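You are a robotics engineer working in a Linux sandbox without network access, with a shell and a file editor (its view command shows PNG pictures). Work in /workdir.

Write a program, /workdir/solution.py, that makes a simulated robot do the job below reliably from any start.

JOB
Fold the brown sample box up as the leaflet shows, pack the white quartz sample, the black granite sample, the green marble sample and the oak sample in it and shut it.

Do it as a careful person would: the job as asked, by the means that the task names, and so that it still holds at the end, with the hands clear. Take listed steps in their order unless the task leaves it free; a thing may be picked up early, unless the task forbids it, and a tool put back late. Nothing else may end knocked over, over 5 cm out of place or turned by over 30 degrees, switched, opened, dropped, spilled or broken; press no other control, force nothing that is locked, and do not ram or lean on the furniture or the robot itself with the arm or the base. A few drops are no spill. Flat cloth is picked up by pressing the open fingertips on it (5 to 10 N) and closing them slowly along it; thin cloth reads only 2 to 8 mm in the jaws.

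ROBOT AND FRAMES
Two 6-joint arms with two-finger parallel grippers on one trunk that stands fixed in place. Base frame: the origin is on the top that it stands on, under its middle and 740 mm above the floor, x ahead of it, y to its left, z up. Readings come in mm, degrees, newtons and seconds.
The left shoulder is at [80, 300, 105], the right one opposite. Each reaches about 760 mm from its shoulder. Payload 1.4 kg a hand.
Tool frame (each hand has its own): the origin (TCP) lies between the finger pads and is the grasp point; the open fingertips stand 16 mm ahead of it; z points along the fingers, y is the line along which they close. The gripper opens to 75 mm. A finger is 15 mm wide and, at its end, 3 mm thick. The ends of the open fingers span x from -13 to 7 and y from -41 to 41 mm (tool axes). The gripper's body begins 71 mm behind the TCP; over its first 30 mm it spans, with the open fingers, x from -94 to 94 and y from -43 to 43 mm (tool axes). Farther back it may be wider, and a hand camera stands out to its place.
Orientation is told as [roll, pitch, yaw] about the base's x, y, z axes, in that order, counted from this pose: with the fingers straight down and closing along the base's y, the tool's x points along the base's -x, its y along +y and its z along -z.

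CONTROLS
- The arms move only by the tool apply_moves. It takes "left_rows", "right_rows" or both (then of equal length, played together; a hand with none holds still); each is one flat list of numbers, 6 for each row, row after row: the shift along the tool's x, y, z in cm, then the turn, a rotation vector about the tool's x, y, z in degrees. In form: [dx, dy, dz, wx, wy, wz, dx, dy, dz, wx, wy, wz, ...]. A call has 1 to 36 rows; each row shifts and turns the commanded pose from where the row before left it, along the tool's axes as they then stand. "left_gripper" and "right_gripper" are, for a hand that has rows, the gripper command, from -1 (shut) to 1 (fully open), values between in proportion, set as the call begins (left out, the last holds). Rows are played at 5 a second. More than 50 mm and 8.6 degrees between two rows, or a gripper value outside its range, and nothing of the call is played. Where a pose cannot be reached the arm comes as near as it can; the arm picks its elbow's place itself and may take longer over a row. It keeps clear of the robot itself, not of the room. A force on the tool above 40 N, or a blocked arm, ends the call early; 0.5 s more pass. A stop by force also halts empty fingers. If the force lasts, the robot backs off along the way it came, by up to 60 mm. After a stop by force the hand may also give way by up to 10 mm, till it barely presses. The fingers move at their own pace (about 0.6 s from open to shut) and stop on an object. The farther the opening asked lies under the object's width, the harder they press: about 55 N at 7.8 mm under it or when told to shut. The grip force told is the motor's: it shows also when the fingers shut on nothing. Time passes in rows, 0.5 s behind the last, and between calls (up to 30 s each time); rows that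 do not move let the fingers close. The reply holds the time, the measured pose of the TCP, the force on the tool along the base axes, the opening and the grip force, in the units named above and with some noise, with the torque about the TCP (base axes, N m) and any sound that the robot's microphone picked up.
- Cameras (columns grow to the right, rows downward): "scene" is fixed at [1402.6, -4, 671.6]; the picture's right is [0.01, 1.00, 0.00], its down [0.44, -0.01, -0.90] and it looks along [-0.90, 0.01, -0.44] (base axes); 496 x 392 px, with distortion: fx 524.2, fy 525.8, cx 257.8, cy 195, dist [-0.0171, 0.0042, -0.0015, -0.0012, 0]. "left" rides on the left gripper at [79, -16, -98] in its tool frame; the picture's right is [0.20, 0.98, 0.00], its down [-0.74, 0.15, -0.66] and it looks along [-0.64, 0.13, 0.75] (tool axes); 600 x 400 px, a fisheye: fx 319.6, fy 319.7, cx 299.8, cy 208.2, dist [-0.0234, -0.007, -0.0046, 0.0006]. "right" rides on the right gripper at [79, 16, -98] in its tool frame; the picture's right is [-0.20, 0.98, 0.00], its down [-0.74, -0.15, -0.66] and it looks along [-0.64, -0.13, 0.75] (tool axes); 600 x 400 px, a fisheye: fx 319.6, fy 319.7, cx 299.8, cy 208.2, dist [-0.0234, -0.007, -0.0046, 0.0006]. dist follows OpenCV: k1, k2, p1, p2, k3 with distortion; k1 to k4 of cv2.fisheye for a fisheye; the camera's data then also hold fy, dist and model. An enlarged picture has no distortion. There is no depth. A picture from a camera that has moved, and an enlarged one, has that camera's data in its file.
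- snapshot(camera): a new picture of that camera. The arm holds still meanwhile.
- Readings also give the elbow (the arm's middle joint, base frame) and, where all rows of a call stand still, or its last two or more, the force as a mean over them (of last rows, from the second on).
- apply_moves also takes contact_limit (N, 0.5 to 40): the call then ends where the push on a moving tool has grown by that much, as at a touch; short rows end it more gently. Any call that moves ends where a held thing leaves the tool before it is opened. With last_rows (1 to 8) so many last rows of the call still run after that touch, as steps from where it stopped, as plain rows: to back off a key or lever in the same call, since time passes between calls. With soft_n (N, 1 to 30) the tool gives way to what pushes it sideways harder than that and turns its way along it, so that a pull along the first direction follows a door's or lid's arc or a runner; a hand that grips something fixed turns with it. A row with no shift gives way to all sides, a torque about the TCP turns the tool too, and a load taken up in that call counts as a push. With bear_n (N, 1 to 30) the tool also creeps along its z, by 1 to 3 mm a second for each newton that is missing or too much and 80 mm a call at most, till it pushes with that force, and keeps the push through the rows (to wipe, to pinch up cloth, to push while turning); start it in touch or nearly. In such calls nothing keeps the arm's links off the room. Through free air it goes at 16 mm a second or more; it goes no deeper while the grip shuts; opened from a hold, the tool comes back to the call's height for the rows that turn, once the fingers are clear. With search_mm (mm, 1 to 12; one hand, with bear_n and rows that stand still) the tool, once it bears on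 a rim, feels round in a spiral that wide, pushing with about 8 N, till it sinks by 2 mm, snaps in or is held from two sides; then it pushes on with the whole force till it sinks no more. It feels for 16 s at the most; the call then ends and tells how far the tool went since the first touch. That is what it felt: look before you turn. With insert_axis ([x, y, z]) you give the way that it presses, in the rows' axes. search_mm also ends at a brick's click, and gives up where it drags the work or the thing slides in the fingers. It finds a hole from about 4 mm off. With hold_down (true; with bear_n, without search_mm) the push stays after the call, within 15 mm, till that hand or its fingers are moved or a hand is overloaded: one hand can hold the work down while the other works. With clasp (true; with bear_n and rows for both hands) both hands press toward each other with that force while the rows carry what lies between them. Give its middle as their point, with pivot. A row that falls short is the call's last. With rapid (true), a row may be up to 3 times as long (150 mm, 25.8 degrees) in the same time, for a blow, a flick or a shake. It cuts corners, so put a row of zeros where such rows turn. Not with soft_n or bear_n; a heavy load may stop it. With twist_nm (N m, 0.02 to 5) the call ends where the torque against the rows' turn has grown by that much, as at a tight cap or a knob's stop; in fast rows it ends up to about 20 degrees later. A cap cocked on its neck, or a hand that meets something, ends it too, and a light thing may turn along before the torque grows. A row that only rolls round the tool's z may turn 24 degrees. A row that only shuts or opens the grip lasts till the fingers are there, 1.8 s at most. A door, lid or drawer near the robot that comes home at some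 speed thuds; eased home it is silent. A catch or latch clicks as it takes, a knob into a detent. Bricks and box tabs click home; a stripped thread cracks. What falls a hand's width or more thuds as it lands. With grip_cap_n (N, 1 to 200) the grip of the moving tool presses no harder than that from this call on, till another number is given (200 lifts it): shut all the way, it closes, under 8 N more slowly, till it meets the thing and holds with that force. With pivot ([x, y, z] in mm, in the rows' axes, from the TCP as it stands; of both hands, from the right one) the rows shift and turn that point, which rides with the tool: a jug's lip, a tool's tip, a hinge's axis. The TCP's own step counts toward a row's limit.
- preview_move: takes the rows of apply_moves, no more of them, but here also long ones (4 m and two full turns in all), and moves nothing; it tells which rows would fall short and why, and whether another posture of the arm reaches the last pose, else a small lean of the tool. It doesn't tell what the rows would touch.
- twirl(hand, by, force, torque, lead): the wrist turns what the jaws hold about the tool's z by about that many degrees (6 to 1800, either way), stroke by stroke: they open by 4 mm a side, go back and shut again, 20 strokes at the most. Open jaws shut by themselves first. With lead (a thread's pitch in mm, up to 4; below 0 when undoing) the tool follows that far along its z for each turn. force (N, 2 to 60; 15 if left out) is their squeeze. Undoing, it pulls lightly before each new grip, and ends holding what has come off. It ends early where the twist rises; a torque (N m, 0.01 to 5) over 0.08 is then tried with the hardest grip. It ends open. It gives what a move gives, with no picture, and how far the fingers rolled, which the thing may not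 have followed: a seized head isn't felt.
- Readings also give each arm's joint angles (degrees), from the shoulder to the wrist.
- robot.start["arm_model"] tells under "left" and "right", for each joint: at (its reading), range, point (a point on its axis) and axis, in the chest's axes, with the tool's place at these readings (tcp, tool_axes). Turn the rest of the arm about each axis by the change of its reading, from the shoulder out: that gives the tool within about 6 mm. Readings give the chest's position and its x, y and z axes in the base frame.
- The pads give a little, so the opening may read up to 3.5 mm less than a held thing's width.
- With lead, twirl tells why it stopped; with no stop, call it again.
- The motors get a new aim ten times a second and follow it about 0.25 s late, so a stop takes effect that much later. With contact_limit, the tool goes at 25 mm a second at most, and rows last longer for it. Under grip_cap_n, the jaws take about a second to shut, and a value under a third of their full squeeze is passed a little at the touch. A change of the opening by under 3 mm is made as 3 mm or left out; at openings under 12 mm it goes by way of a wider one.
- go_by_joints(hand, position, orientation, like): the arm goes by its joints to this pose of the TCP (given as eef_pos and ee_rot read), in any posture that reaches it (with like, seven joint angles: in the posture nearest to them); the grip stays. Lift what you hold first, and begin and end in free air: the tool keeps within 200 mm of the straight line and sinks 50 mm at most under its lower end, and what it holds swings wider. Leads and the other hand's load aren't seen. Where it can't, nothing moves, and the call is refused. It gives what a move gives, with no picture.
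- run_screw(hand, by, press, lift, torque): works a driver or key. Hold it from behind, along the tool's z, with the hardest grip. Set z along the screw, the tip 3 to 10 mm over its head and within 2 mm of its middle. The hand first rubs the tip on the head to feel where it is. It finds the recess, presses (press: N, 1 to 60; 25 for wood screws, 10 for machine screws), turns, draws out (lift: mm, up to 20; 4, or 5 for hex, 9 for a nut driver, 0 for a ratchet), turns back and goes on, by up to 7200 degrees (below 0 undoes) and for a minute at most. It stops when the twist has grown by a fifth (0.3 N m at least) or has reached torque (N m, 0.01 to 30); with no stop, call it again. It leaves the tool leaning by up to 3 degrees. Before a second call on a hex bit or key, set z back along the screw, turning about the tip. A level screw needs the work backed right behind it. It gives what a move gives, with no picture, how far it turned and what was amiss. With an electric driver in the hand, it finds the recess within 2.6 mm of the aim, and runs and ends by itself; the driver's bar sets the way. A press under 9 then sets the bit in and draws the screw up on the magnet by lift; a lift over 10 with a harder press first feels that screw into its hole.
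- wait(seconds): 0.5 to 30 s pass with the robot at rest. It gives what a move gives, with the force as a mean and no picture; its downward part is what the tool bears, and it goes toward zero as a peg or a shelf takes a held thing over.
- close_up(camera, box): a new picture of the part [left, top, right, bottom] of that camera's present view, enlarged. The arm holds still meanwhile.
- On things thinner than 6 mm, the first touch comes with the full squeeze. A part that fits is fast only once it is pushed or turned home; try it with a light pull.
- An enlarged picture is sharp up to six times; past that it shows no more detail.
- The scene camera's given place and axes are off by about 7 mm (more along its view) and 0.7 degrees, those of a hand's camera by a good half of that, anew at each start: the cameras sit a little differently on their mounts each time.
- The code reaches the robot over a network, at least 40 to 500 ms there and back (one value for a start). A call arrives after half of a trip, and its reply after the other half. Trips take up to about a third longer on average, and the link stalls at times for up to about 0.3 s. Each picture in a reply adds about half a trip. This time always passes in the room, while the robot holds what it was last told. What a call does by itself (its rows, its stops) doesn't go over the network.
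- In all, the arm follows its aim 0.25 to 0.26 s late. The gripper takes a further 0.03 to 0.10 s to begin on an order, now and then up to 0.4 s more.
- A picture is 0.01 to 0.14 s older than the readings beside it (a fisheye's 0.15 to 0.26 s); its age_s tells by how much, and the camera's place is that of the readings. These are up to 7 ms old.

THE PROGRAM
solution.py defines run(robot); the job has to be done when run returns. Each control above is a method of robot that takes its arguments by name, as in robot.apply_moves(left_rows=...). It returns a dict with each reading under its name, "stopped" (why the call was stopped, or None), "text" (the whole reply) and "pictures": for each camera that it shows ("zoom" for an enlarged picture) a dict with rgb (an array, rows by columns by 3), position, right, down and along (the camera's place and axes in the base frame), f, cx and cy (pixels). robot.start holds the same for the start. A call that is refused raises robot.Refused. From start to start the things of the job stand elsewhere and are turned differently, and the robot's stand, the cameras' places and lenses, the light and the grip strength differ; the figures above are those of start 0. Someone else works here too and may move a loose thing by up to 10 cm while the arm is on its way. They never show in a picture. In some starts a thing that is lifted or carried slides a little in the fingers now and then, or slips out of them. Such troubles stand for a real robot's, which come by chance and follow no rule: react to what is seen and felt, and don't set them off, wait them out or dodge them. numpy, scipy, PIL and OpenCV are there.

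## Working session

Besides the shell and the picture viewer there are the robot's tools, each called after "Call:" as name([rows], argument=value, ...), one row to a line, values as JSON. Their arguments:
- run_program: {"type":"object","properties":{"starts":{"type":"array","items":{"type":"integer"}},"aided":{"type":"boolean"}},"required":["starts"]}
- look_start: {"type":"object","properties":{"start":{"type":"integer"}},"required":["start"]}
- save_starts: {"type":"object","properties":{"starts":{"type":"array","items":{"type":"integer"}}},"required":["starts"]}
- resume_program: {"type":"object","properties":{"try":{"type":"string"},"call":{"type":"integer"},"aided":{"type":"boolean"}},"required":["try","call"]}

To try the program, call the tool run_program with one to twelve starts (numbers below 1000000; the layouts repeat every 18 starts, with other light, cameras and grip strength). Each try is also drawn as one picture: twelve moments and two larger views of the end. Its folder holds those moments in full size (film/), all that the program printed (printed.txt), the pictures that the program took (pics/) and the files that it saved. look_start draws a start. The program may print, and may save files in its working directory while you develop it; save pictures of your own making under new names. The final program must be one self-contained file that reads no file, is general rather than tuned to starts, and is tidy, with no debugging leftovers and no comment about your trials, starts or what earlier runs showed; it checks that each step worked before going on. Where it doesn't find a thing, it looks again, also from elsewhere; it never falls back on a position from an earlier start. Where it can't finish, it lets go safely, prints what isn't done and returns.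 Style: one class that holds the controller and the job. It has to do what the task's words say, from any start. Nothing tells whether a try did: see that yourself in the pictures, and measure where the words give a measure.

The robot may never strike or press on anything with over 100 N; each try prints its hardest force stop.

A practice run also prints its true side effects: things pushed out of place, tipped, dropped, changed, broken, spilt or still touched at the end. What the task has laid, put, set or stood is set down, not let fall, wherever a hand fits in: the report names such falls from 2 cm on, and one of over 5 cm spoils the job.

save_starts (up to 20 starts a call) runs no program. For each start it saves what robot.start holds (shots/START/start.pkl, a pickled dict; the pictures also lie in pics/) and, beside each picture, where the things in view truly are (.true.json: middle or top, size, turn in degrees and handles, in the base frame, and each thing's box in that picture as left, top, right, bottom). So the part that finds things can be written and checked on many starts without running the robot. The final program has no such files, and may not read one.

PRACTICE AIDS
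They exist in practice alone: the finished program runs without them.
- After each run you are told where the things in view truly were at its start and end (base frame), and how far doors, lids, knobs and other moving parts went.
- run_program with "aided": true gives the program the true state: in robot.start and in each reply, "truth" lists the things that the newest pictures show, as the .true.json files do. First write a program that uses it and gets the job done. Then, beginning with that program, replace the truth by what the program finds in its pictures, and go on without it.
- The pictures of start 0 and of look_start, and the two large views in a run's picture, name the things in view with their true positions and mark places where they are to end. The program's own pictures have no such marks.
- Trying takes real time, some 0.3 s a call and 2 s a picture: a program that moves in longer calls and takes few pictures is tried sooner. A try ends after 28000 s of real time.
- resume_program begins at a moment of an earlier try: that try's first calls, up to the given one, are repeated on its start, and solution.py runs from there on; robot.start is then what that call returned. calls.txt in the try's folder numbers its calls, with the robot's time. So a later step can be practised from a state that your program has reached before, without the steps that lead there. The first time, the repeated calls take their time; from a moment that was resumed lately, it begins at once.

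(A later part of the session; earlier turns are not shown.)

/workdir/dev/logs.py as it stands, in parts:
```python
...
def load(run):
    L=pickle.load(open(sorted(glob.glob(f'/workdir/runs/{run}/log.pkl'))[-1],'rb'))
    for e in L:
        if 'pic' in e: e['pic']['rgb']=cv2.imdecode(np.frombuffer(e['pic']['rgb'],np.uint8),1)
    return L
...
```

```bash
cd /workdir && awk -F'[][ ]' '$2>=210 && $2<=250' runs/104_start6/log.txt | cut -c1-150; echo; awk -F'[][ ]' '$2>=222 && $2<=312' runs/104_start5/log.txt | cut -c1-150
```

```text
[210 532s]    11,-161,108 e-1,1,-2 F0,0,0 op52 H-1,-0,-13 | | box -0,-8,1
[211 534s]    10,-164,80 e-2,-1,3 F0,-0,-1 op52 H-1,-0,-13 | | box -0,-8,1
[212 535s]    11,-138,76 e-1,-1,-0 F0,-0,0 op52 H-1,-0,-13 | WT=45 | box -0,-8,1
[213 537s]    11,-109,80 e-1,2,-1 F-0,1,0 op52 H-1,-1,-13 | FW=60 WT=57 | box -0,-8,1
[214 538s]    11,-87,77 e-1,2,-1 F-0,1,-0 op52 H-1,-1,-13 | FW=69 WT=68 IW=2 | box -0,-8,1
[215 540s]    11,-69,68 e-1,-2,0 F0,1,-1 op52 H-1,-1,-13 | FW=80 WT=75 LFE=97 RFE=97 | box -0,-8,1
[216 541s]    11,-61,55 e-1,-0,1 F0,-1,-4 op52 H-1,-0,-13 | FW=87 WT=81 IW=7 LS=86 LFE=108 RS=86 RFE=108 | box -0,-8,1
[217 542s]    10,-60,46 e-2,1,2 F1,-1,-6 op52 H-1,-0,-13 | WT=91 LS=92 RS=92 | box -0,-8,1
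[218 543s]    10,-60,44 e-2,3,9 F2,-3,-10 op52 H-1,-0,-13 | | box -0,-8,1
[219 545s]    11,-57,43 e-1,6,13 F2,-3,-13 op46 H-1,-0,-13 | WT=89 IW=12 | box -0,-8,1
[220 546s]    11,-57,42 e-1,8,16 F2,-3,-15 op41 H-1,-0,-13 | WT=86 IW=16 | box -0,-8,1
[221 547s]    11,-62,44 e-1,5,14 F2,-2,-11 op26 H-1,-0,-13 | FW=91 WT=67 IW=45 | box -0,-8,1
[222 549s]    11,-71,40 e-1,2,9 F1,-1,-8 op13 H-1,-0,-13 | FW=89 WT=97 IW=59 LFE=90 RFE=90 | box -0,-8,1
[223 550s]    12,-66,31 e-0,2,4 F0,-1,-4 op24 H-1,-0,-13 | WT=95 IW=48 | box -0,-8,1
[224 551s]    11,-65,24 e-1,2,2 F0,-1,-5 op24 H-1,-0,-13 | IW=54 | box -0,-8,1
[225 552s]    11,-68,24 e-1,5,2 F0,-1,-6 op16 H-1,-0,-13 | WT=84 IW=79 LS=89 RS=89 | box -0,-8,1
[226 554s]    12,-65,14 e-0,3,2 F0,-1,-3 op24 H-1,-0,-13 | WT=94 IW=64 | box -0,-8,1
[227 556s]    12,-67,14 e-0,3,6 F1,-1,-3 op20 H-1,-0,-13 | WT=83 IW=81 | box -0,-8,1
[228 557s] STOPPED stopped in row 3 (right hand): the held thing left the tool; the commanded pose is now the measured one
[229 558s] heard: click, click
[229 558s]    12,-73,10 e-0,1,2 F0,-0,-1 op12 H-1,-0,-13 | WT=81 IW=98 | box -1,-7,1
[230 559s]    11,-70,17 e-1,2,-3 F-0,0,1 op16 H-1,-0,-13 | | box -1,-7,1
[231 561s]    11,-72,18 e-1,1,-2 F-0,0,1 op9 H-1,-0,-13 | | box -1,-7,1
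[232 563s]    10,-72,15 e-2,1,5 F1,-1,-16 op9 H-1,-0,-13 | | box -1,-7,1
[233 565s]    9,-71,5 e-3,0,-1 F0,0,0 op16 H-1,-0,-13 | | box -1,-7,1
[234 566s]    11,-72,17 e-1,-1,-3 F0,0,1 op16 H-1,-0,-13 | | box -1,-7,1
[235 568s]    11,-73,19 e-1,1,-1 F0,0,1 op9 H-1,-0,-13 | | box -1,-7,1
[236 569s]    9,-71,6 e-3,3,-4 F0,-0,-13 op10 H-1,-0,-13 | WT=85 IW=95 | box -1,-7,1
[237 571s]    11,-71,4 e-1,0,-2 F0,0,1 op16 H-1,-0,-13 | | box -1,-7,1
[238 572s]    11,-70,16 e-1,1,-4 F-0,0,2 op16 H-1,-0,-13 | | box -1,-7,1
[239 574s]    10,-73,19 e-2,0,-1 F0,0,0 op9 H-1,-0,-13 | | box -1,-7,1
[240 576s]    11,-71,15 e-1,2,5 F1,-1,-17 op9 H-1,-0,-13 | | box -1,-7,1
[241 578s]    9,-70,4 e-3,1,-2 F0,-0,1 op16 H-1,-0,-13 | | box -1,-7,1
[242 579s]    10,-72,17 e-2,-1,-3 F0,0,1 op16 H-1,-0,-13 | | box -1,-7,1
[243 581s]    10,-73,18 e-2,1,-2 F0,0,1 op9 H-1,-0,-13 | | box -1,-7,1
[244 582s]    8,-72,6 e-4,2,-4 F0,-0,-13 op10 H-1,-0,-13 | WT=89 IW=92 | box -1,-7,1
[245 583s] STOPPED stopped in row 1 (right hand): the force on the tool passed its limit at 40 N (the readings are from after the stop); the commanded

[222 669s]    -12,-170,108 e0,-2,-2 F-0,0,1 op52 H-0,-1,-13 | | box 2,1,0
[223 671s]    -13,-168,77 e-1,-0,1 F0,-0,-0 op52 H-0,-1,-13 | | box 2,1,0
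[224 672s]    -13,-146,76 e-1,-3,1 F-0,0,-0 op52 H-0,-1,-13 | WT=42 | box 2,1,0
[225 674s]    -11,-112,79 e1,-1,-2 F0,1,1 op52 H0,-1,-13 | FW=57 WT=60 | box 2,1,0
[226 676s]    -11,-89,79 e1,-0,1 F-0,1,-1 op52 H0,-1,-13 | FW=65 WT=70 IW=2 | box 2,1,0
[227 678s]    -11,-68,65 e1,-1,-2 F-0,1,-1 op52 H0,-1,-13 | FW=77 WT=81 LFE=99 RFE=100 | box 2,1,0
[228 679s]    -11,-61,52 e1,-1,-2 F-0,-0,-3 op52 H0,-0,-13 | FW=84 WT=87 IW=8 LS=88 LFE=110 RS=88 RFE=110 | box 2,1,0
[229 680s]    -11,-60,46 e1,1,2 F0,-1,-6 op52 H0,-1,-13 | WT=93 LS=92 RS=92 | box 2,1,0
[230 682s]    -11,-62,46 e1,1,11 F0,-1,-9 op52 H-0,-0,-13 | | box 2,1,0
[231 683s]    -11,-60,45 e1,3,15 F0,-1,-13 op46 H0,-0,-13 | IW=11 | box 2,1,0
[232 684s]    -11,-64,45 e1,2,19 F1,-1,-14 op40 H0,-0,-13 | WT=87 IW=17 | box 2,1,0
[233 685s]    -11,-68,48 e1,-1,16 F0,-0,-11 op25 H0,-0,-13 | FW=86 WT=89 IW=11 LFE=112 RFE=113 | box 3,1,0
[234 687s]    -11,-73,50 e1,-0,18 F0,-0,-11 op12 H0,-0,-13 | IW=7 LFE=107 RS=90 RFE=107 | box 3,1,0
[235 688s]    -11,-72,49 e1,-5,17 F0,0,-9 op24 H0,-0,-13 | FW=90 LFE=112 RFE=112 | box 3,1,0
[236 690s]    -11,-72,49 e1,-5,17 F0,0,-11 op24 H0,-0,-13 | | box 3,1,0
[237 691s]    -11,-75,49 e1,-2,17 F0,-0,-11 op12 H0,-0,-13 | FW=84 WT=94 LFE=105 RFE=106 | box 3,1,0
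[238 693s]    -11,-73,49 e1,-6,17 F0,1,-9 op24 H0,-0,-13 | FW=88 LFE=109 RFE=109 | box 3,1,0
[239 694s]    -10,-73,49 e2,-6,17 F0,1,-11 op24 H0,-0,-13 | | box 3,1,0
[240 696s]    -11,-75,49 e1,-1,17 F0,-0,-11 op13 H0,-0,-13 | FW=84 LFE=103 RFE=104 | box 3,1,0
[241 697s]    -11,-75,49 e1,-8,17 F0,1,-9 op23 H0,-0,-13 | FW=87 LFE=106 RFE=106 | box 3,1,0
[242 698s]    -11,-75,49 e1,-8,17 F0,1,-11 op23 H0,-0,-13 | | box 2,1,0
[243 700s]    -11,-75,49 e1,-2,17 F0,0,-11 op12 H0,-0,-13 | FW=83 LFE=99 RFE=98 | box 2,1,0
[244 702s]    -11,-75,49 e1,-8,17 F0,1,-9 op24 H0,-0,-13 | FW=87 LFE=102 RFE=101 | box 2,1,0
[251 715s] track at 410,-99,31 err -2,-3,-0 s0.53/270 r0.57/258
[251 715s] measure True 2 s0.53/270 r0.54/267 FW 54 WT 32 IW 22 LS 80 LFE 92 RS 79 RFE 92
[251 715s] inspect at 410,-99,31 err -2,-3,-0 s0.53/270 r0.54/267 FW 54/50 WT 32/52 IW 22/5 LS 80/80 LFE 92/93 RS 79/80 RFE 92/92
[251 715s] STEP lock the front wall 1 cpu 157
[251 715s] DO lock the front wall  right (1,) room 18 hold 0,25,2 z-0,-62,-79 up-44,-44
[254 738s] track at 410,-99,31 err -2,-3,-0 s0.53/250 l0.46/231 WT 33/52 IW 22/5
[257 746s] track at 410,-100,31 err -2,-2,-0 r0.56/103 WT 33/52 IW 22/5
[258 749s]    -12,-146,108 e-0,-1,-2 F-0,0,1 op52 H-0,-1,-13 | FW=50 WT=52 LS=80 LFE=93 RS=80 RFE=92 | box 2,0,0
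[259 750s]    -12,-146,80 e0,-0,1 F-0,0,-0 op52 H-0,-1,-13 | | box 2,0,0
[260 752s]    -11,-124,79 e1,-3,1 F-0,0,-0 op52 H-0,-1,-13 | | box 2,0,0
[261 754s]    -11,-88,78 e1,1,-0 F-0,1,-0 op52 H-0,-1,-13 | FW=69 WT=66 | box 2,0,0
[262 756s]    -11,-68,65 e1,-1,-3 F-0,1,-0 op52 H-0,-1,-13 | FW=81 WT=75 LFE=100 RFE=100 | box 2,0,0
[263 757s]    -11,-61,52 e1,-0,-2 F0,-0,-3 op52 H-0,-1,-13 | FW=87 WT=81 IW=11 LS=87 LFE=110 RS=87 RFE=110 | box 2,0,0
[264 758s]    -11,-61,45 e1,0,1 F0,-1,-6 op52 H-0,-1,-13 | WT=88 LS=92 RS=92 | box 2,0,0
[265 760s]    -12,-62,44 e0,1,9 F0,-1,-9 op52 H-0,-1,-13 | | box 2,0,0
[266 761s]    -12,-60,43 e0,4,13 F0,-1,-12 op46 H-0,-1,-13 | IW=15 | box 2,0,0
[267 763s]    -11,-61,43 e1,4,17 F1,-1,-14 op40 H0,-1,-13 | WT=83 IW=20 | box 2,0,0
[268 764s]    -11,-66,47 e1,2,17 F0,-1,-11 op26 H-0,-1,-13 | FW=90 IW=18 | box 2,0,0
[269 766s]    -11,-72,49 e1,1,17 F0,-0,-11 op13 H-0,-1,-13 | FW=88 WT=87 IW=11 LFE=108 RFE=107 | box 2,0,0
[270 767s]    -11,-72,49 e1,-5,17 F0,1,-9 op24 H-0,-1,-13 | FW=91 LFE=110 RFE=110 | box 2,0,0
[271 769s]    -11,-72,49 e1,-5,17 F0,1,-11 op24 H-0,-1,-13 | | box 2,0,0
[272 770s]    -11,-73,49 e1,0,17 F0,-0,-11 op13 H-0,-1,-13 | FW=88 WT=91 LFE=106 RFE=106 | box 2,0,0
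[273 772s]    -11,-75,49 e1,-8,17 F0,1,-9 op24 H-0,-1,-13 | | box 2,0,0
[274 773s]    -11,-75,48 e1,-8,16 F0,1,-10 op24 H-0,-1,-13 | | box 2,0,0
[275 775s]    -11,-75,48 e1,-2,16 F0,0,-10 op14 H-0,-1,-13 | FW=84 WT=93 LFE=102 RFE=102 | box 2,0,0
[276 776s]    -11,-77,49 e1,-10,17 F0,1,-9 op24 H-0,-1,-13 | | box 2,0,0
[277 778s]    -11,-77,49 e1,-10,17 F0,1,-10 op24 H-0,-1,-13 | | box 2,0,0
[278 779s]    -11,-76,49 e1,-3,17 F0,0,-11 op14 H-0,-1,-13 | LFE=99 RFE=99 | box 2,0,0
[279 781s]    -11,-76,49 e1,-9,17 F0,1,-9 op23 H0,-1,-13 | | box 2,0,0
[286 794s] track at 411,-99,31 err -2,-2,-0 s0.53/278 r0.54/280 WT 40/52
[286 794s] measure True 2 s0.52/278 r0.54/286 FW 54 WT 43 IW 14 LS 79 LFE 93 RS 79 RFE 88
[286 794s] inspect at 411,-99,31 err -2,-2,-0 s0.52/278 r0.54/286 FW 54/52 WT 43/52 IW 14/8 LS 79/80 LFE 93/93 RS 79/80 RFE 88/92
[286 794s] STEP lock the front wall 1 cpu 173
[286 794s] DO lock the front wall  right (1,) room 19 hold 0,25,2 z-0,-62,-79 up-44,-44
[289 814s] track at 411,-99,31 err -2,-2,-0 s0.53/254 l0.46/227
[292 824s] track at 412,-100,31 err -3,-1,-0 r0.55/103
[293 826s]    -13,-143,109 e-1,-1,-1 F0,-0,0 op52 H-0,-0,-12 | FW=51 WT=52 IW=8 LS=80 LFE=93 RS=80 RFE=92 | box 3,-0,0
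[294 827s]    -12,-144,79 e0,-2,2 F-0,0,-1 op52 H-0,-0,-12 | | box 3,-0,0
[295 829s]    -11,-121,79 e1,-4,2 F-0,0,-1 op52 H-0,-0,-12 | | box 3,-0,0
[296 831s]    -10,-89,79 e2,-0,1 F-0,1,-1 op52 H-0,-1,-12 | FW=70 WT=62 | box 3,-0,0
[297 832s]    -10,-68,66 e2,-1,-2 F-0,1,-1 op52 H-0,-1,-12 | FW=83 WT=71 IW=10 LFE=100 RFE=100 | box 3,-0,0
[298 834s]    -10,-63,52 e2,-2,-2 F0,-0,-3 op52 H-0,-0,-12 | FW=86 WT=79 IW=16 LS=87 LFE=106 RS=87 RFE=106 | box 3,-0,0
[299 835s]    -10,-63,44 e2,-2,1 F0,-0,-5 op52 H-0,-0,-12 | WT=87 LS=92 RS=92 | box 3,-0,0
[300 836s]    -10,-64,44 e2,-1,9 F0,-1,-9 op52 H-0,0,-12 | | box 3,-0,0
[301 838s]    -11,-62,43 e1,2,13 F0,-1,-12 op46 H-0,-0,-12 | IW=19 | box 3,-0,0
[302 839s]    -11,-62,42 e1,3,16 F0,-1,-13 op40 H-0,-0,-12 | WT=82 IW=25 | box 3,-0,0
[303 840s]    -11,-68,36 e1,-1,6 F0,-0,-7 op24 H-0,-0,-12 | FW=89 WT=96 IW=40 LFE=90 RFE=91 | box 3,-0,0
[304 842s]    -11,-72,34 e1,1,12 F0,-0,-9 op15 H-0,-0,-12 | IW=60 | box 3,-0,0
[305 843s]    -11,-67,29 e1,0,7 F0,-0,-5 op24 H-0,-0,-12 | IW=50 | box 3,-0,0
[306 845s]    -11,-67,24 e1,-0,2 F-0,-0,-5 op24 H-0,-0,-12 | IW=54 | box 3,-0,0
[307 846s]    -11,-71,24 e1,2,2 F0,-1,-5 op16 H-0,-0,-12 | WT=82 IW=83 LS=89 RS=89 | box 3,-0,0
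[308 848s]    -11,-67,14 e1,1,3 F0,-0,-3 op24 H-0,-0,-12 | WT=91 IW=68 | box 3,-0,0
[309 849s]    -11,-69,15 e1,1,7 F0,-1,-3 op19 H-0,-0,-12 | WT=84 IW=80 | box 3,-0,0
[310 851s] STOPPED stopped in row 3 (right hand): the held thing left the tool; the commanded pose is now the measured one
[311 852s]    -12,-73,9 e0,0,1 F0,-0,-1 op13 H-0,0,-12 | WT=80 IW=100 | box 3,1,0
[312 854s]    -13,-72,16 e-1,-1,-4 F0,0,2 op16 H-0,0,-12 | | box 3,1,0
```

```bash
cd /workdir && cat > /tmp/a9.py <<'E'
import pickle,sys,glob,numpy as np
for r in sorted(glob.glob(f'runs/{sys.argv[1]}*')):
    L=pickle.load(open(r+'/log.pkl','rb')); last={}
    for e in L:
        for k in ('blue sample tray','box leaflet','red t-shirt'):
            t=e['things'].get(k)
            if t:
                c=np.array([*t['centre'][:2],t.get('yaw',0)])
                if k in last and abs(c-last[k]).max()>1.5: print(r[5:],e['n'],e['tag'],k,last[k],c)
                last[k]=c
E
python3 /tmp/a9.py 10[34]; awk -F'[][ ]' '$2>=366 && $2<=399 || /Trying to bend/' runs/104_start5/log.txt | cut -c1-170; echo; awk -F'[][ ]' '$2>=388 && $2<=444' runs/104_start1/log.txt | grep -v "\]    " | cut -c1-150; echo;  awk -F'[][ ]' '$2>=44 && $2<=64' runs/104_start8/log.txt | cut -c1-400
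```

```text
104_start5 154 after move the box blue sample tray [ 247. -258.   28.] [ 262. -285.   16.]
104_start5 154 after move the box box leaflet [354. 428. -85.] [351. 428. -85.]
[366 994s]    -75,223,143 e2,-0,-3 F0,1,1 op24 H0,-1,-12 | | box 4,3,1
[370 1004s] track at 485,-38,61 err -1,-4,-1 s0.39/280 r0.58/297
[370 1004s] measure True 2 s0.38/281 r0.54/297 LLW 84 BW 38
[370 1004s] inspect at 485,-38,61 err -1,-4,-1 s0.38/281 r0.54/297 BW 38/38 LLW 84/73
[370 1004s] STEP bend the right wing 1 cpu 207
[370 1004s] goal 320,-60,50 26 3s
[370 1004s] DO move the box 320,-60,50 right (-90, -1, 20) room 40 
[374 1014s] track at 485,-38,61 err -1,-4,-0 s0.34/280 r0.49/200 s0.42/143 LLW 83/73
Trying to bend the right wing: the right hand does not reach.
[378 1023s] track at 485,-38,61 err -1,-4,-1 s0.39/280 r0.52/253 LLW 83/73
[378 1023s] measure True 2 s0.39/280 r0.52/253
[378 1023s] inspect at 485,-38,61 err -1,-4,-1 s0.39/280 r0.52/253 LLW 83/73
[378 1023s] STEP bend the right wing 1 cpu 218
[378 1023s] goal 320,-60,50 26 3s
[378 1023s] DO move the box 320,-60,50 right (-90, -1, 20) room 40 
[382 1032s] track at 485,-38,61 err -1,-3,-0 s0.25/282 r0.15/181 s0.26/143
Trying to bend the right wing: the right hand does not reach.
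[386 1042s] track at 485,-38,61 err -1,-4,-1 s0.38/280 r0.52/266
[386 1042s] measure True 2 s0.39/280 r0.52/265
[386 1042s] inspect at 485,-38,61 err -1,-4,-1 s0.39/280 r0.52/265
[386 1042s] STEP bend the right wing 1 cpu 228
[386 1042s] goal 320,-60,50 26 4s
[386 1042s] DO move the box 320,-60,50 right (-90, -1, 20) room 40 
[390 1052s] track at 485,-38,61 err -1,-4,-1 s0.34/279 r0.51/198 s0.41/143
[391 1060s]    -15,-74,73 e-0,-1,1 F0,0,-0 op32  | | box 4,1,1
[392 1062s]    -16,-74,18 e-1,-0,-4 F-0,0,1 op32  | | box 4,1,1
[393 1063s]    -16,-73,19 e-2,0,-3 F-0,0,1 op9  | | box 4,1,1
[394 1068s]    -127,63,20 e-2,-1,-2 F0,0,1 op9  | | box -94,130,-9
[395 1069s]    -127,63,21 e-2,-0,-1 F0,0,0 op32  | | box -94,130,-9
[396 1071s]    -127,64,69 e-2,0,-3 F-0,0,1 op32  | | box -94,130,-9
[399 1073s] track at 324,-59,51 err -1,-2,-1 s0.58/172 r0.53/274
[399 1073s] measure True 2 s0.58/172 r0.53/275
[399 1073s] inspect at 324,-59,51 err -1,-2,-1 s0.58/172 r0.53/275
[399 1073s] DO bend the right wing  left (0,) room 17 hold 0,-40,2 z15,-15,-98 up-15,-15

[393 970s] track at 373,-184,30 err 7,1,0 s0.57/319 r0.55/283
[393 970s] measure True 2 s0.57/319 r0.55/283
[393 970s] inspect at 373,-184,30 err 7,1,0 s0.57/319 r0.55/283
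[393 970s] STEP pack the green marble sample 1 cpu 171
[393 970s] goal 340,-140,30 19 1s
[393 970s] DO move the box 340,-140,30 right (180, 1, 0) room 40 
[396 979s] track at 373,-184,30 err 7,1,0 s0.55/287 r0.41/218
[405 993s] track at 338,-144,29 err 8,1,0 s0.58/311 r0.51/277
[405 993s] measure True 2 s0.58/311 r0.51/277
[405 993s] inspect at 338,-144,29 err 8,1,0 s0.58/311 r0.51/277
[405 993s] DO move the box 340,-140,30 left (180, -1, 25) room 40 
[408 1002s] track at 338,-144,29 err 8,1,0 s0.56/285 l0.53/215
[417 1017s] track at 334,-147,29 err 8,1,0 s0.56/310 r0.55/287
[417 1017s] measure True 2 s0.56/310 r0.56/286
[417 1017s] inspect at 334,-147,29 err 8,1,0 s0.56/310 r0.56/286
[417 1017s] DO move the box 340,-140,30 left (180, -1, 25) room 40 
[420 1025s] track at 334,-147,29 err 8,1,0 s0.55/285 l0.52/214
[429 1039s] track at 331,-149,29 err 8,1,0 s0.57/312 r0.55/284
[429 1039s] measure True 2 s0.57/312 r0.55/284
[429 1039s] inspect at 331,-149,29 err 8,1,0 s0.57/312 r0.55/284
[429 1039s] DO move the box 340,-140,30 left (180, -1, 25) room 40 
[432 1047s] track at 331,-149,29 err 8,1,0 s0.56/284 l0.53/215
[441 1062s] track at 329,-148,29 err 8,1,0 s0.56/315 r0.55/282
[441 1062s] measure True 2 s0.56/315 r0.55/282
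[441 1062s] inspect at 329,-148,29 err 8,1,0 s0.56/315 r0.55/282
[441 1062s] DO pack the green marble sample  left (270, 24) room 35 

[44 104s]    103,-2,38 e-0,-2,3 F-6,0,-1 op0 H3,-1,-13 | RS=57 | box -1,0,0
[45 107s]    49,-1,31 e-2,-1,1 F-4,0,-3 op0 H2,-1,-13 | RS=135 | box -1,0,0
[47 117s]    107,-2,79 e0,-2,-2 F-0,0,1 op0 H0,-1,-13 | RS=80 | box -1,0,0
[49 121s] ['left hand out of reach, approached as far as the arm can: row 1 (row 1: the arm would meet the other arm; short by 28.0 mm and 3.0 degrees)']
[54 128s] ['left hand out of reach, approached as far as the arm can: row 4 (row 4: the arm would meet the other arm; short by 12.0 mm and 0.0 degrees)']
[55 129s] ['left hand out of reach, approached as far as the arm can: row 1 (row 1: the arm would meet the other arm; short by 44.0 mm and 4.0 degrees)']
[64 142s] track at 280,-239,28 err 2,-1,-0 s0.58/300 r0.43/218
[64 142s] measure True 2 s0.58/300 r0.44/218 RS 82
[64 142s] inspect at 280,-239,28 err 2,-1,-0 s0.58/300 r0.44/218 RS 82/80
[64 142s] STEP fold the left side up 1 cpu 30
[64 142s] goal 340,-140,40 16 5s
[64 142s] DO move the box 340,-140,40 right (0, -1, 25) room 21 
```

```bash
cd /workdir && wc -l src/* && cat src/d_motion.py src/g_fold.py
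```

```text
   211 src/a_geometry.py
   297 src/b_box.py
   191 src/c_pictures.py
   118 src/d_motion.py
   348 src/e_see.py
   248 src/f_plan.py
   327 src/g_fold.py
   239 src/h_job.py
  1979 total


class BoxPacker:
    """The controller and the job. A step that fails raises RuntimeError."""

    def __init__(self, robot):
        self.robot = robot
        self.reading = robot.start
        self.offset = {camera: np.zeros(6) for camera in ERRORS}
        self.mount = {hand: ZERO for hand in HANDS}
        self.place, self.angles = np.array([-999., 0, 0]), dict.fromkeys(CREASES, 0.)
        self.doubts = np.diag(FIRST_DOUBTS ** 2)
        self.locked, self.samples, self.packed, self.carrying = False, {}, [], None
        self.lenses, self.tray = {}, np.zeros(CELLS.shape[:2], bool)
        self.to_thing = self.to_tall = self.to_void = np.full(CELLS.shape[:2], 999.)
        self.known_rooms = {}
        self.worker, self.holding, self.level, self.rehearsal = None, None, 0., None
        self.sent, self.in_step = {hand: self.read(hand) for hand in HANDS}, set()
        self.aim = {hand: Aim(*self.sent[hand], 75.) for hand in HANDS}
        self.heard, self.squeeze, self.tries = '', FULL_GRIP, Counter()

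    # -------------------------------------------------------------------------------- moving

    def call(self, control, **arguments):
        reply = getattr(self.robot, control)(**arguments)
        if 'left_eef_pos' in reply:
            self.reading = reply
        self.heard += ''.join(line for line in reply['text'].split('\n') if line.startswith('heard'))
        return reply

    def read(self, hand):
        """The fingertips' pose as the motors tell it."""
        axes = Rotation.from_euler('xyz', self.reading[f'{hand}_ee_rot'], degrees=True).as_matrix() @ DOWN
        return np.array(self.reading[f'{hand}_eef_pos'], float) + axes @ TIP, axes

    def joints(self, hand):
        return inverse(hand, *self.read(hand)) + self.offset[hand]

    def pose(self, hand):
        return forward(hand, self.joints(hand))

    def jaws(self, hand):
        return self.reading[f'{hand}_opening']

    def felt(self, hand):
        """The force that the fingertips exert, from how far the soft joints trail their command."""
        joints = inverse(hand, *self.read(hand))
        torque = STIFFNESS * np.radians(inverse(hand, *self.sent[hand]) - joints)
        weight = np.array([1, 1, 1, 4, 4, 4.])
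        return np.linalg.lstsq(levers(hand, joints)[0] * weight[:, None], torque * weight, rcond=None)[0]

    def resync(self, hand):
        """In free air: gives the arm a known command, from which the rows count on, if a stop has left that in doubt."""
        if hand in self.in_step:
            return
        tip, axes = self.read(hand)
        tip = tip + 10 * UP
        with suppress(self.robot.Refused):
            self.call('go_by_joints', hand=hand, position=(tip - axes @ TIP).tolist(),
                      orientation=Rotation.from_matrix(axes @ DOWN).as_euler('xyz', degrees=True).tolist(),
                      like=list(self.reading[f'{hand}_joint angles']))
            self.sent[hand] = tip, axes
            self.in_step.add(hand)
        self.aim[hand] = Aim(*self.pose(hand), self.aim[hand].jaws)

    def move(self, ways, mm=30., still=0):
        """Takes the hands through their lists of aims together, by at most `mm` a row."""
        steps = {hand: [] for hand in ways}
        for index in range(max(map(len, ways.values()))):
            legs = {hand: (self.aim[hand], way[min(index, len(way) - 1)]) for hand, way in ways.items()}
            turns = {hand: turn_of(a.axes.T @ b.axes) for hand, (a, b) in legs.items()}
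            count = int(np.ceil(max(max(length(b.tip - a.tip) / mm, length(turns[hand]) / 8, length(b.push - a.push) / 3.5, .5)
                                    for hand, (a, b) in legs.items())))
            for hand, (a, b) in legs.items():
                steps[hand] += [Aim(a.tip + t * (b.tip - a.tip), a.axes @ turn_by(t * turns[hand]), b.jaws,
                                    a.push + t * (b.push - a.push), a.twist + t * (b.twist - a.twist))
                                for t in np.arange(1, count + 1) / count]
                self.aim[hand] = b
        poses = {}
        for hand, aims in steps.items():
            aims = stacked(aims + aims[-1:] * still)
            joints = joints_for(hand, aims)
            if spare(joints).min() < -8:
                self.aim.update({hand: Aim(*self.pose(hand), self.jaws(hand)) for hand in ways})
                raise RuntimeError(f'the {hand} hand does not reach')
            asked = bent(hand, joints, aims.push, aims.twist) - self.offset[hand]
            poses[hand] = list(zip(*forward(hand, np.clip(asked, LOW + 1, HIGH - 1))))
        self.play(poses)

    def play(self, poses):
        """Sends poses as rows. The jaws get the opening of the hands' last aims."""
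        index, count = 0, len(next(iter(poses.values())))
        while index < count:
            rows, reached = {hand: [] for hand in poses}, []
            while index < count and len(reached) < 36:
                shifts, turns = {}, {}
                for hand in poses:
                    (tip, axes), (next_tip, next_axes) = self.sent[hand], poses[hand][index]
                    shifts[hand] = (next_tip - next_axes @ TIP - tip + axes @ TIP) @ axes
                    turns[hand] = turn_of(axes.T @ next_axes)
                parts = 1 + int(max(max(length(shifts[hand]) / 49, length(turns[hand]) / 8.5) for hand in poses))
                for hand in poses:
                    tip, axes = self.sent[hand]
                    rows[hand] += [*(shifts[hand] / parts / 10), *(turns[hand] / parts)]
                    next_axes = axes @ turn_by(turns[hand] / parts)
                    self.sent[hand] = tip + axes @ shifts[hand] / parts + (next_axes - axes) @ TIP, next_axes
                reached.append(index)
                index += parts == 1
            reply = self.call('apply_moves', grip_cap_n=self.squeeze,
                              **{f'{hand}_rows': np.round(rows[hand], 4).tolist() for hand in poses},
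                              **{f'{hand}_gripper': float(np.clip(self.aim[hand].jaws / 37.5 - 1, -1, 1)) for hand in poses})
            trouble = reply['stopped'] or 'short by' in reply['text'] and 'a move fell short'
            if trouble:
                self.sent, self.in_step = {hand: self.read(hand) for hand in HANDS}, set()
                if 'left the tool' not in trouble or self.carrying:
                    self.aim = {hand: Aim(*self.pose(hand), self.aim[hand].jaws) for hand in HANDS}
                    raise RuntimeError(trouble)
                index = reached[int(re.search(r'row (\d+)|$', trouble).group(1) or len(reached)) - 1]

    # -------------------------------------------------------------------------------- working on the box

    def work(self, *aims, mm=30., still=0):
        """Takes the working hand through aims in the box's frame, while the other one holds the box."""
        if self.rehearsal is not None:
            self.rehearsal += aims
            return
        ways = {self.worker: [self.in_room(aim._replace(tip=aim.tip + self.level * UP)) for aim in aims]}
        if self.holding:
            ways[OTHER[self.worker]] = [bearing(self.holding, aim.push) for aim in ways[self.worker]]
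        self.move(ways, mm, still)

    def pause(self, seconds):
        if self.rehearsal is None:
            self.call('wait', seconds=seconds)

    def height_reached(self):
        return 0. if self.rehearsal is not None else self.pose(self.worker)[0][2] - self.level

    def meets_push(self):
        push = self.aim[self.worker].push if self.rehearsal is None else None
        return push is None or self.felt(self.worker) @ push > .4 * push @ push

    def land(self, aim):
        """Sets the working hand down on the table. Its heights then count from where it has felt the table."""
        self.work(raised(aim, 20), raised(aim, 8), raised(aim, 2), raised(aim, -5))
        self.level = self.height_reached()

    def has_sample(self):
        return abs(self.jaws(self.worker) - SAMPLE) < 5

    def hold_lid(self, angle, force):
        if self.rehearsal is None:
            aim = self.in_room(behind_lid(0, 90, angle, push=-force * UP))
            self.holding = aim._replace(axes=self.holding.axes)

    # -------------------------------------------------------------------------------- the manoeuvres
    # They are written in the box's frame. A style is one way to hold the hand for them.

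    def riding(self, aim, way):
        """The aims of a hand that rides along with the box through these places."""
        aims = self.in_box(carried(aim, *frame_of(way)))._replace(jaws=np.full(len(way), aim.jaws))
        return [picked(aims, index) for index in range(len(way))]

    def arrive(self, goal, doubts):
        if self.rehearsal is None:
            self.place = np.array(goal)
            self.doubt(PLACE, doubts)

    def drag(self, way, y, heading, side):
        """Slides the flat blank with the fingertips pressed on it. They slip a little, so they go farther than it is to."""
        touch, shifts = Aim(np.array([0, y, CARD]), tool(heading, 20, heading + side)), (way - way[0]) * [1, 1, 0] @ frame_of(way[0])[0]
        aheads = np.gradient(shifts, axis=0) / (length(np.gradient(shifts, axis=0))[:, None] + .1)
        end = touch._replace(tip=touch.tip + 1.1 * shifts[-1] + 6 * aheads[-1])
        self.work(raised(touch, 75))
        self.work(raised(touch, 20), raised(touch, 6), touch, touch._replace(push=-9 * UP))
        self.work(*[touch._replace(tip=touch.tip + 1.1 * shift, push=3.5 * ahead - 9 * UP) for shift, ahead in zip(shifts, aheads)],
                  end._replace(push=3.5 * aheads[-1] - 9 * UP), mm=8, still=1)
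        self.work(end._replace(push=-6 * UP), end, raised(end, 10), raised(end, 75))
        self.arrive(way[-1], 2 * [5 + length(shifts[-1]) / 8] + [3])

    def carry(self, way, wall, along, lean):
        """Slides the box over the table by one of its walls."""
        opened, aims = on_wall(wall, along, lean, 32), self.riding(on_wall(wall, along, lean), way)
        self.work(raised(opened, 50))
        self.work(opened, mm=15)
        self.work(aims[0], still=3)
        self.work(*aims[1:], mm=18)
        opened = self.riding(opened, way)[-1]
        self.work(opened, still=2)
        self.work(raised(opened, 50))
        self.arrive(way[-1], (6, 6, 3))

    def catch_edge(self, at, edge):
        """Slides the back of the shut fingers over the table and presses it on the card's edge."""
        self.land(at(edge + 12, 0, 0, -7))
        self.work(at(edge + 12, 0, 0, -7, (0, -4)), at(edge + 2, 0, 0, -7, (-4.5, -4)),
                  at(edge, 0, 0, -7, (-7, -4)), at(edge, 0, 0, -7, (-7, -2)))

    def fold_side(self, sign, flip, y):
        """Lifts a side by the fingers' friction on its edge and bends it far beyond square. Where it slips off,
        it stays a little raised, so that a fingertip gets under it."""
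        at = across(sign * HALF * EX + y * EY, sign * EX, flip)
        self.work(at(WALL + 12, 65, 0, -7))
        if self.angles[f'{NAME[sign]} side'] < 55:
            for _ in range(4):
                self.catch_edge(at, WALL)
                self.work(swept(at, 14, -7, 7, 4.3), swept(at, 22, -7, 7, 4.7), swept(at, 34, -5, 6, 5.3), mm=3)
                if self.meets_push():
                    break
                self.work(at(WALL - 4, 28, 0, -7, (-2, 0)), at(WALL + 12, 32, 0, -7), mm=12)
            else:
                raise RuntimeError('the side slips off the finger')
            self.work(swept(at, 46, -3, 4.5, 5.3), swept(at, 60, 0, 3, 5.3), mm=4)
        else:
            self.work(at(WALL + 12, 28, 0))
        self.work(at(16, 34, 0, 0, (-5, 0)), at(-7, 35, 0, 4, (-4, -1)), at(-26, 30, 0, 8, (-4.5, -2)), mm=6)
        self.pause(8)
        self.work(at(-23, 40, 0, 8), at(20, 60, 0, 4), at(30, 80, 0))

    def nudge_side(self, sign, flip):
        at = across(sign * HALF * EX, sign * EX, flip)
        self.work(at(35, 80, 0))
        self.work(at(35, 36, 0), at(6, 36, 0), at(6, 36, 0, 0, (-1, 0)), at(30, 45, 0), at(30, 80, 0), mm=10)

    def fold_ear(self, sign, end):
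        """Sweeps an ear round with one finger, pinches it toward its side wall, and sets that wall upright again.
        The finger leans so as to push low down: a push on the ear's top would tip the wall in and jam the ear."""
        crease, out, on = np.array([sign * HALF, end * EAR_CREASE, 0.]), sign * EX, end * EY

        def at(x, y, high=30., jaws=46., lean=0., push=ZERO):
            return by_finger(crease + out * x + on * (y + 6) + high * UP, tool(90 * end, lean, 90 - 90 * sign), jaws, sign * end, push)

        def round_at(angle):
            (c, s), inward, upward = cos_sin(angle), np.clip(angle / 45 - 1, 0, 1), np.clip(angle / 90 - .5, 0, 1)
            return at(7 + 5 * inward - (46 - 6 * inward) * s, (45 - 9 * inward) * c + 1.5, 20 + 10 * upward, 46, 18 - 18 * upward,
                      -1.5 * (out * c + on * s) * np.clip(angle / 30, 0, 1))

        first = min(self.angles[f'{NAME[sign]} {END[end]} ear'] - 32, 40)
        self.work(raised(round_at(first), 58))
        self.work(*map(round_at, np.linspace(first, 135, 12)), mm=9)
        self.work(at(-22, -38, jaws=24), mm=10, still=2)
        self.work(at(-5, -40, jaws=8)._replace(jaws=5 if end > 0 else 12), mm=10, still=5)
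        self.work(at(-26, -25), at(-26, -25, 62), at(-24, -48, 62), at(-24, -48, 36), at(-44, -48, 36), at(-44, -48, 80), mm=12)

    def crease_top(self, flip):
        """Bends the inner wall up by its edge and back over the front wall, which creases the wall's top."""
        at, edge = across(-HALF * EY, -EY, flip), -HALF - FRONT_END
        self.work(at(edge + 12, 65, 0, -7))
        self.catch_edge(at, edge)
        for far, high, lean, push in ((98, 14, -7, (-7, 0)), (90, 33, -7, (-7, 0)), (75, 49, -7, (-6.5, -1.5)), (58, 52, -5, (-6, -2.5))):
            self.work(at(far, high, 0, lean, push), mm=4)
        for bend, push in ((95, (-4.5, -3)), (110, (-3.5, -3.5)), (125, (-2.5, -4))):
            far, high = on_strip(12, bend, 35)
            self.work(at(far + 3, high, 0, 0, push), mm=6)
        self.pause(6)
        self.work(at(48, 62, 0), at(88, 70, 0), at(93, 90, 0), mm=12)

    def raise_front(self, flip):
        """Takes the front wall up by the inner wall, which stands on it."""
        at = across(-HALF * EY, -EY, flip)
        first, bend = self.angles['front wall'], self.angles['wall top'] + self.angles['inner wall']

        def held(wall, strip, jaws=0., force=0.):
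            (c, s), (far, high) = cos_sin(wall), 26 * np.array(cos_sin(strip))
            return at(WALL * c + far, WALL * s + high + CARD / 2, jaws, 0, (-force * s, force * c), 0)

        self.work(raised(held(first, first + bend, 44), 50))
        self.work(held(first, first + bend, 44), mm=15)
        self.work(held(first, 90), still=3)
        for angle in np.linspace(first, 90, 7)[1:]:
            self.work(held(angle, 90, 0, 4), mm=8)
        self.pause(5)
        self.work(held(70, 90, 0, 2), held(45, 90), mm=10)
        self.work(held(45, 95, 44), still=2)
        self.work(raised(held(45, 95, 44), 45))

    def lock_front(self, flip):
        """Rolls the inner wall over the ears with one finger, pinches it to the front wall and draws its tabs home."""
        at = across(-HALF * EY + 12 * tool(90 * flip - 90)[:, 0], -EY, flip)
        first, bend = self.angles['front wall'], self.angles['wall top'] + self.angles['inner wall']

        def inner(far, high, jaws=52, push=(0, 0)):
            return at(far, high, jaws, 0, push, -1)

        def astride(high, jaws, down=0):
            return at(-3.3 - max(jaws - 12, 0) / 2, high, jaws, 0, (0, -down), 0)

        if first < 80 or bend < 150:
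            far, high = on_strip(first, bend, 33)
            self.work(inner(far + 25, 110))
            self.work(inner(far + 25, high), mm=15)
            self.work(inner(far, high), mm=8)
            for wall, more, push in ((38, 58, (-1, 0)), (55, 62, (-1, 0)), (70, 66, (-1, -.5)), (85, 72, (-1, -1.5)),
                                     (88, 88, (0, -4)), (88, 104, (0, -5)), (88, 118, (.5, -5))):
                if wall > min(first + 5, 86):
                    self.work(inner(*on_strip(wall, max(more, bend + 5), 37), push=push), mm=6)
            self.work(inner(-36, 30, 46, (0, -7)), mm=5)
            self.work(inner(-30, 26, 38, (0, -7)), mm=5)
        else:
            self.work(astride(85, 38))
        for _ in range(4):
            for high, jaws, down in ((22, 24, 4), (22, 12, 4), (10, 24, 2)):
                self.work(astride(np.clip(self.height_reached() - 13, high, 32), jaws, down), mm=15, still=2)
            if self.height_reached() < 18:
                break
        else:
            raise RuntimeError('the inner wall does not come down')
        self.work(astride(8, 18), still=2)
        self.work(astride(8, 12), still=2)
        self.heard = ''
        for self.squeeze in (16, 8, 12, 8, 12):
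            self.work(astride(20, 16), still=1)
            self.work(astride(20, 0), still=6)
            self.work(astride(10, 0, 14), mm=4)
            self.work(astride(6, 16), still=2)
            if 'click' in self.heard:
                break
        self.squeeze, top = FULL_GRIP, Aim(np.array([0, 5.5 - HALF, WALL + 2]), tool(90 * flip - 90))
        self.work(astride(8, 26), still=1)
        self.work(astride(80, 26), mm=15)
        self.work(raised(top, 30), still=2)
        self.work(raised(top, 8), top, top._replace(push=-17 * UP), mm=8)
        self.work(raised(top, 5), raised(top, 45))
        if self.rehearsal is None:
            if 'click' not in self.heard:
                raise RuntimeError('the tabs have not clicked home')
            self.locked = True

    def raise_back(self, way, lean):
        """Tips the box back by its front wall. That creases the back wall, which then holds the lid up."""
        grip = partial(on_wall, FRONT, way, lean)
        self.work(raised(grip(36), 50))
        self.work(grip(36), mm=15)
        self.work(grip(), still=3)
        self.work(*[raised(grip(tilt=tilt), -3) for tilt in range(10, 91, 10)], mm=12)
        self.pause(8)
        self.work(*[raised(grip(tilt=tilt), -1) for tilt in range(75, -1, -15)], mm=15)
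        self.work(grip(36), still=2)
        self.work(raised(grip(36), 50))

    def roll_wing(self, sign, slant):
        """Takes a wing of the raised lid between the fingers and rolls it up."""
        back, lid = self.angles['back wall'], self.angles['lid']
        high, (c_slant, s_slant) = max(back, 44 - lid), cos_sin(slant)

        def at(back, angle, jaws=0., twist=0.):
            (origin, along, inward), (c, s) = on_lid(back, lid), cos_sin(angle)
            out = sign * EX * c + inward * s
            return Aim(origin + along * (226 - LID_CREASE) + sign * WING_CREASE * EX + 23 * out,
                       fingers(-along * c_slant - out * s_slant, -out), jaws, ZERO, -sign * twist * along)

        first = np.clip(self.angles[f'{NAME[sign]} lid wing'], 0, 60)
        self.work(drawn_back(at(back, first, 40), 55))
        self.work(at(back, first, 40), mm=15)
        self.work(at(back, first), still=3)
        self.work(at(high, first), *[at(high, angle, twist=.15) for angle in np.linspace(first, 130, 7)[1:]])
        self.pause(3)
        self.work(at(high, 110), at(high, 90), at(back, 76))
        self.work(at(back, 76, 24), still=2)
        self.work(drawn_back(at(back, 76, 24), 55))

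    def roll_flap(self, way, slant):
        """Rolls the lid's flap up. It is left short of square: its spring is what keeps the lid shut."""
        back, lid, (c_slant, s_slant) = self.angles['back wall'], self.angles['lid'], cos_sin(slant)

        def at(back, angle, jaws=0., twist=0.):
            (origin, along, inward), (c, s) = on_lid(back, lid), cos_sin(angle)
            out = along * c + inward * s
            return Aim(origin + along * (FLAP_CREASE - LID_CREASE) + 14 * out - 5 * way * EX,
                       fingers(-out * c_slant - way * EX * s_slant, -way * EX), jaws, ZERO, twist * EX)

        first = np.clip(self.angles['lid flap'], 0, 45)
        self.work(drawn_back(at(back, first, 40), 55))
        self.work(at(back, first, 40), mm=15)
        self.work(at(back, first), still=3)
        self.work(*[at(back + t * (4 - lid - back), first + t * (112 - first), twist=.15) for t in np.linspace(0, 1, 9)[1:]], mm=15)
        self.pause(8)
        self.work(at(9 - lid, 85), at(20 - lid, 65))
        self.work(at(20 - lid, 60, 44), still=2)
        self.work(drawn_back(at(24 - lid, 58, 44), 55))

    def press_wing(self, sign, heading, lean):
        """Presses a wing flat onto the lid, so that it springs back to a little more than square."""
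        axes = tool(heading, lean, 90 - 90 * sign)

        def at(far, high, inward=0., down=0.):
            return Aim(np.array([sign * (WING_CREASE + far), 205, high]), axes, 0., np.array([-sign * inward, 0, -down]))

        self.work(at(40, 75))
        self.work(at(40, 22))
        self.work(at(10, 25, 1), at(-5, 27, 4), at(-20, 23, 4, 1), mm=7, still=2)
        self.work(at(-26, 15, 3, 3), at(-27, 7, 1, 6), mm=5)
        self.pause(2)
        self.work(at(-15, 30), at(10, 75), mm=12)

    def set_down(self, held):
        """Sets the sample down, and lets go of it once it has felt that the sample stands."""
        held = held._replace(jaws=0.)
        self.work(raised(held, 62))
        self.work(raised(held, 22), raised(held, 8), raised(held, 3), raised(held, -1.5), mm=15)
        if self.rehearsal is None:
            if not self.has_sample() or self.height_reached() > held.tip[2] + 16:
                raise RuntimeError('the sample does not stand in its place')
            self.carrying = None
        self.work(held._replace(jaws=54), still=2)
        self.work(raised(held, 70)._replace(jaws=54))

    def put_in(self, slot, heading, lean):
        self.set_down(Aim(np.array([*slot, CARD + GRIP_HEIGHT]), tool(heading, lean, heading + 180)))

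    def fold_lid(self, heading):
        """Creases the lid. That takes a push which would slide the box, unless the other hand holds it."""
        way = lid_way(heading, self.angles, 48)
        self.work(way[0])
        self.work(*way[1:8], mm=20)
        self.work(*way[8:], mm=12)
        self.pause(2)
        self.work(behind_lid(heading, 90, 20), behind_lid(heading, 65, 20, 118), behind_lid(heading, 45, 15, 130, 25),
                  behind_lid(heading, 45, 15, 170, 45), mm=20)

    def shut_lid(self, heading, toward_front, x):
        """Bends the flap in while the other hand, which holds the lid ajar, lowers it."""
        axes = tool(heading, 50, toward_front)

        def at(lid, angle, far, force=0., off=0.):
            (origin, along, inward), (c, s) = on_lid(90, lid), cos_sin(angle)
            out, into = along * c + inward * s, inward * c - along * s
            return Aim(origin + along * (FLAP_CREASE - LID_CREASE) + far * out - (4 + off) * into + x * EX, axes, 0., force * into)

        ajar = AJAR['lid']
        self.work(at(ajar, 60, 28, off=25))
        self.work(at(ajar, 60, 28), at(ajar, 80, 28, 2), at(ajar, 106, 28, 3.5), mm=8)
        self.hold_lid(78, 2)
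        self.work(at(78, 104, 22, 4), mm=6)
        self.hold_lid(80, 2)
        self.work(at(78, 104, 16, off=30), mm=10)
        self.hold_lid(86, 3)
        self.work(raised(drawn_back(at(78, 104, 16, off=30), 30), 20))

    def press_lid(self, flip):
        """Presses with one finger on the lid and one on the front wall, which leaves the lid flush."""
        at = across(-HALF * EY, -EY, flip)
        self.work(at(-2, 100, 24))
        self.work(at(-2, 62, 24), at(-2, WALL + 3, 24), at(-2, WALL + 1, 24, 0, (0, -5)), mm=8)
        self.work(at(-2, 60, 24), at(-2, 100, 24))
```

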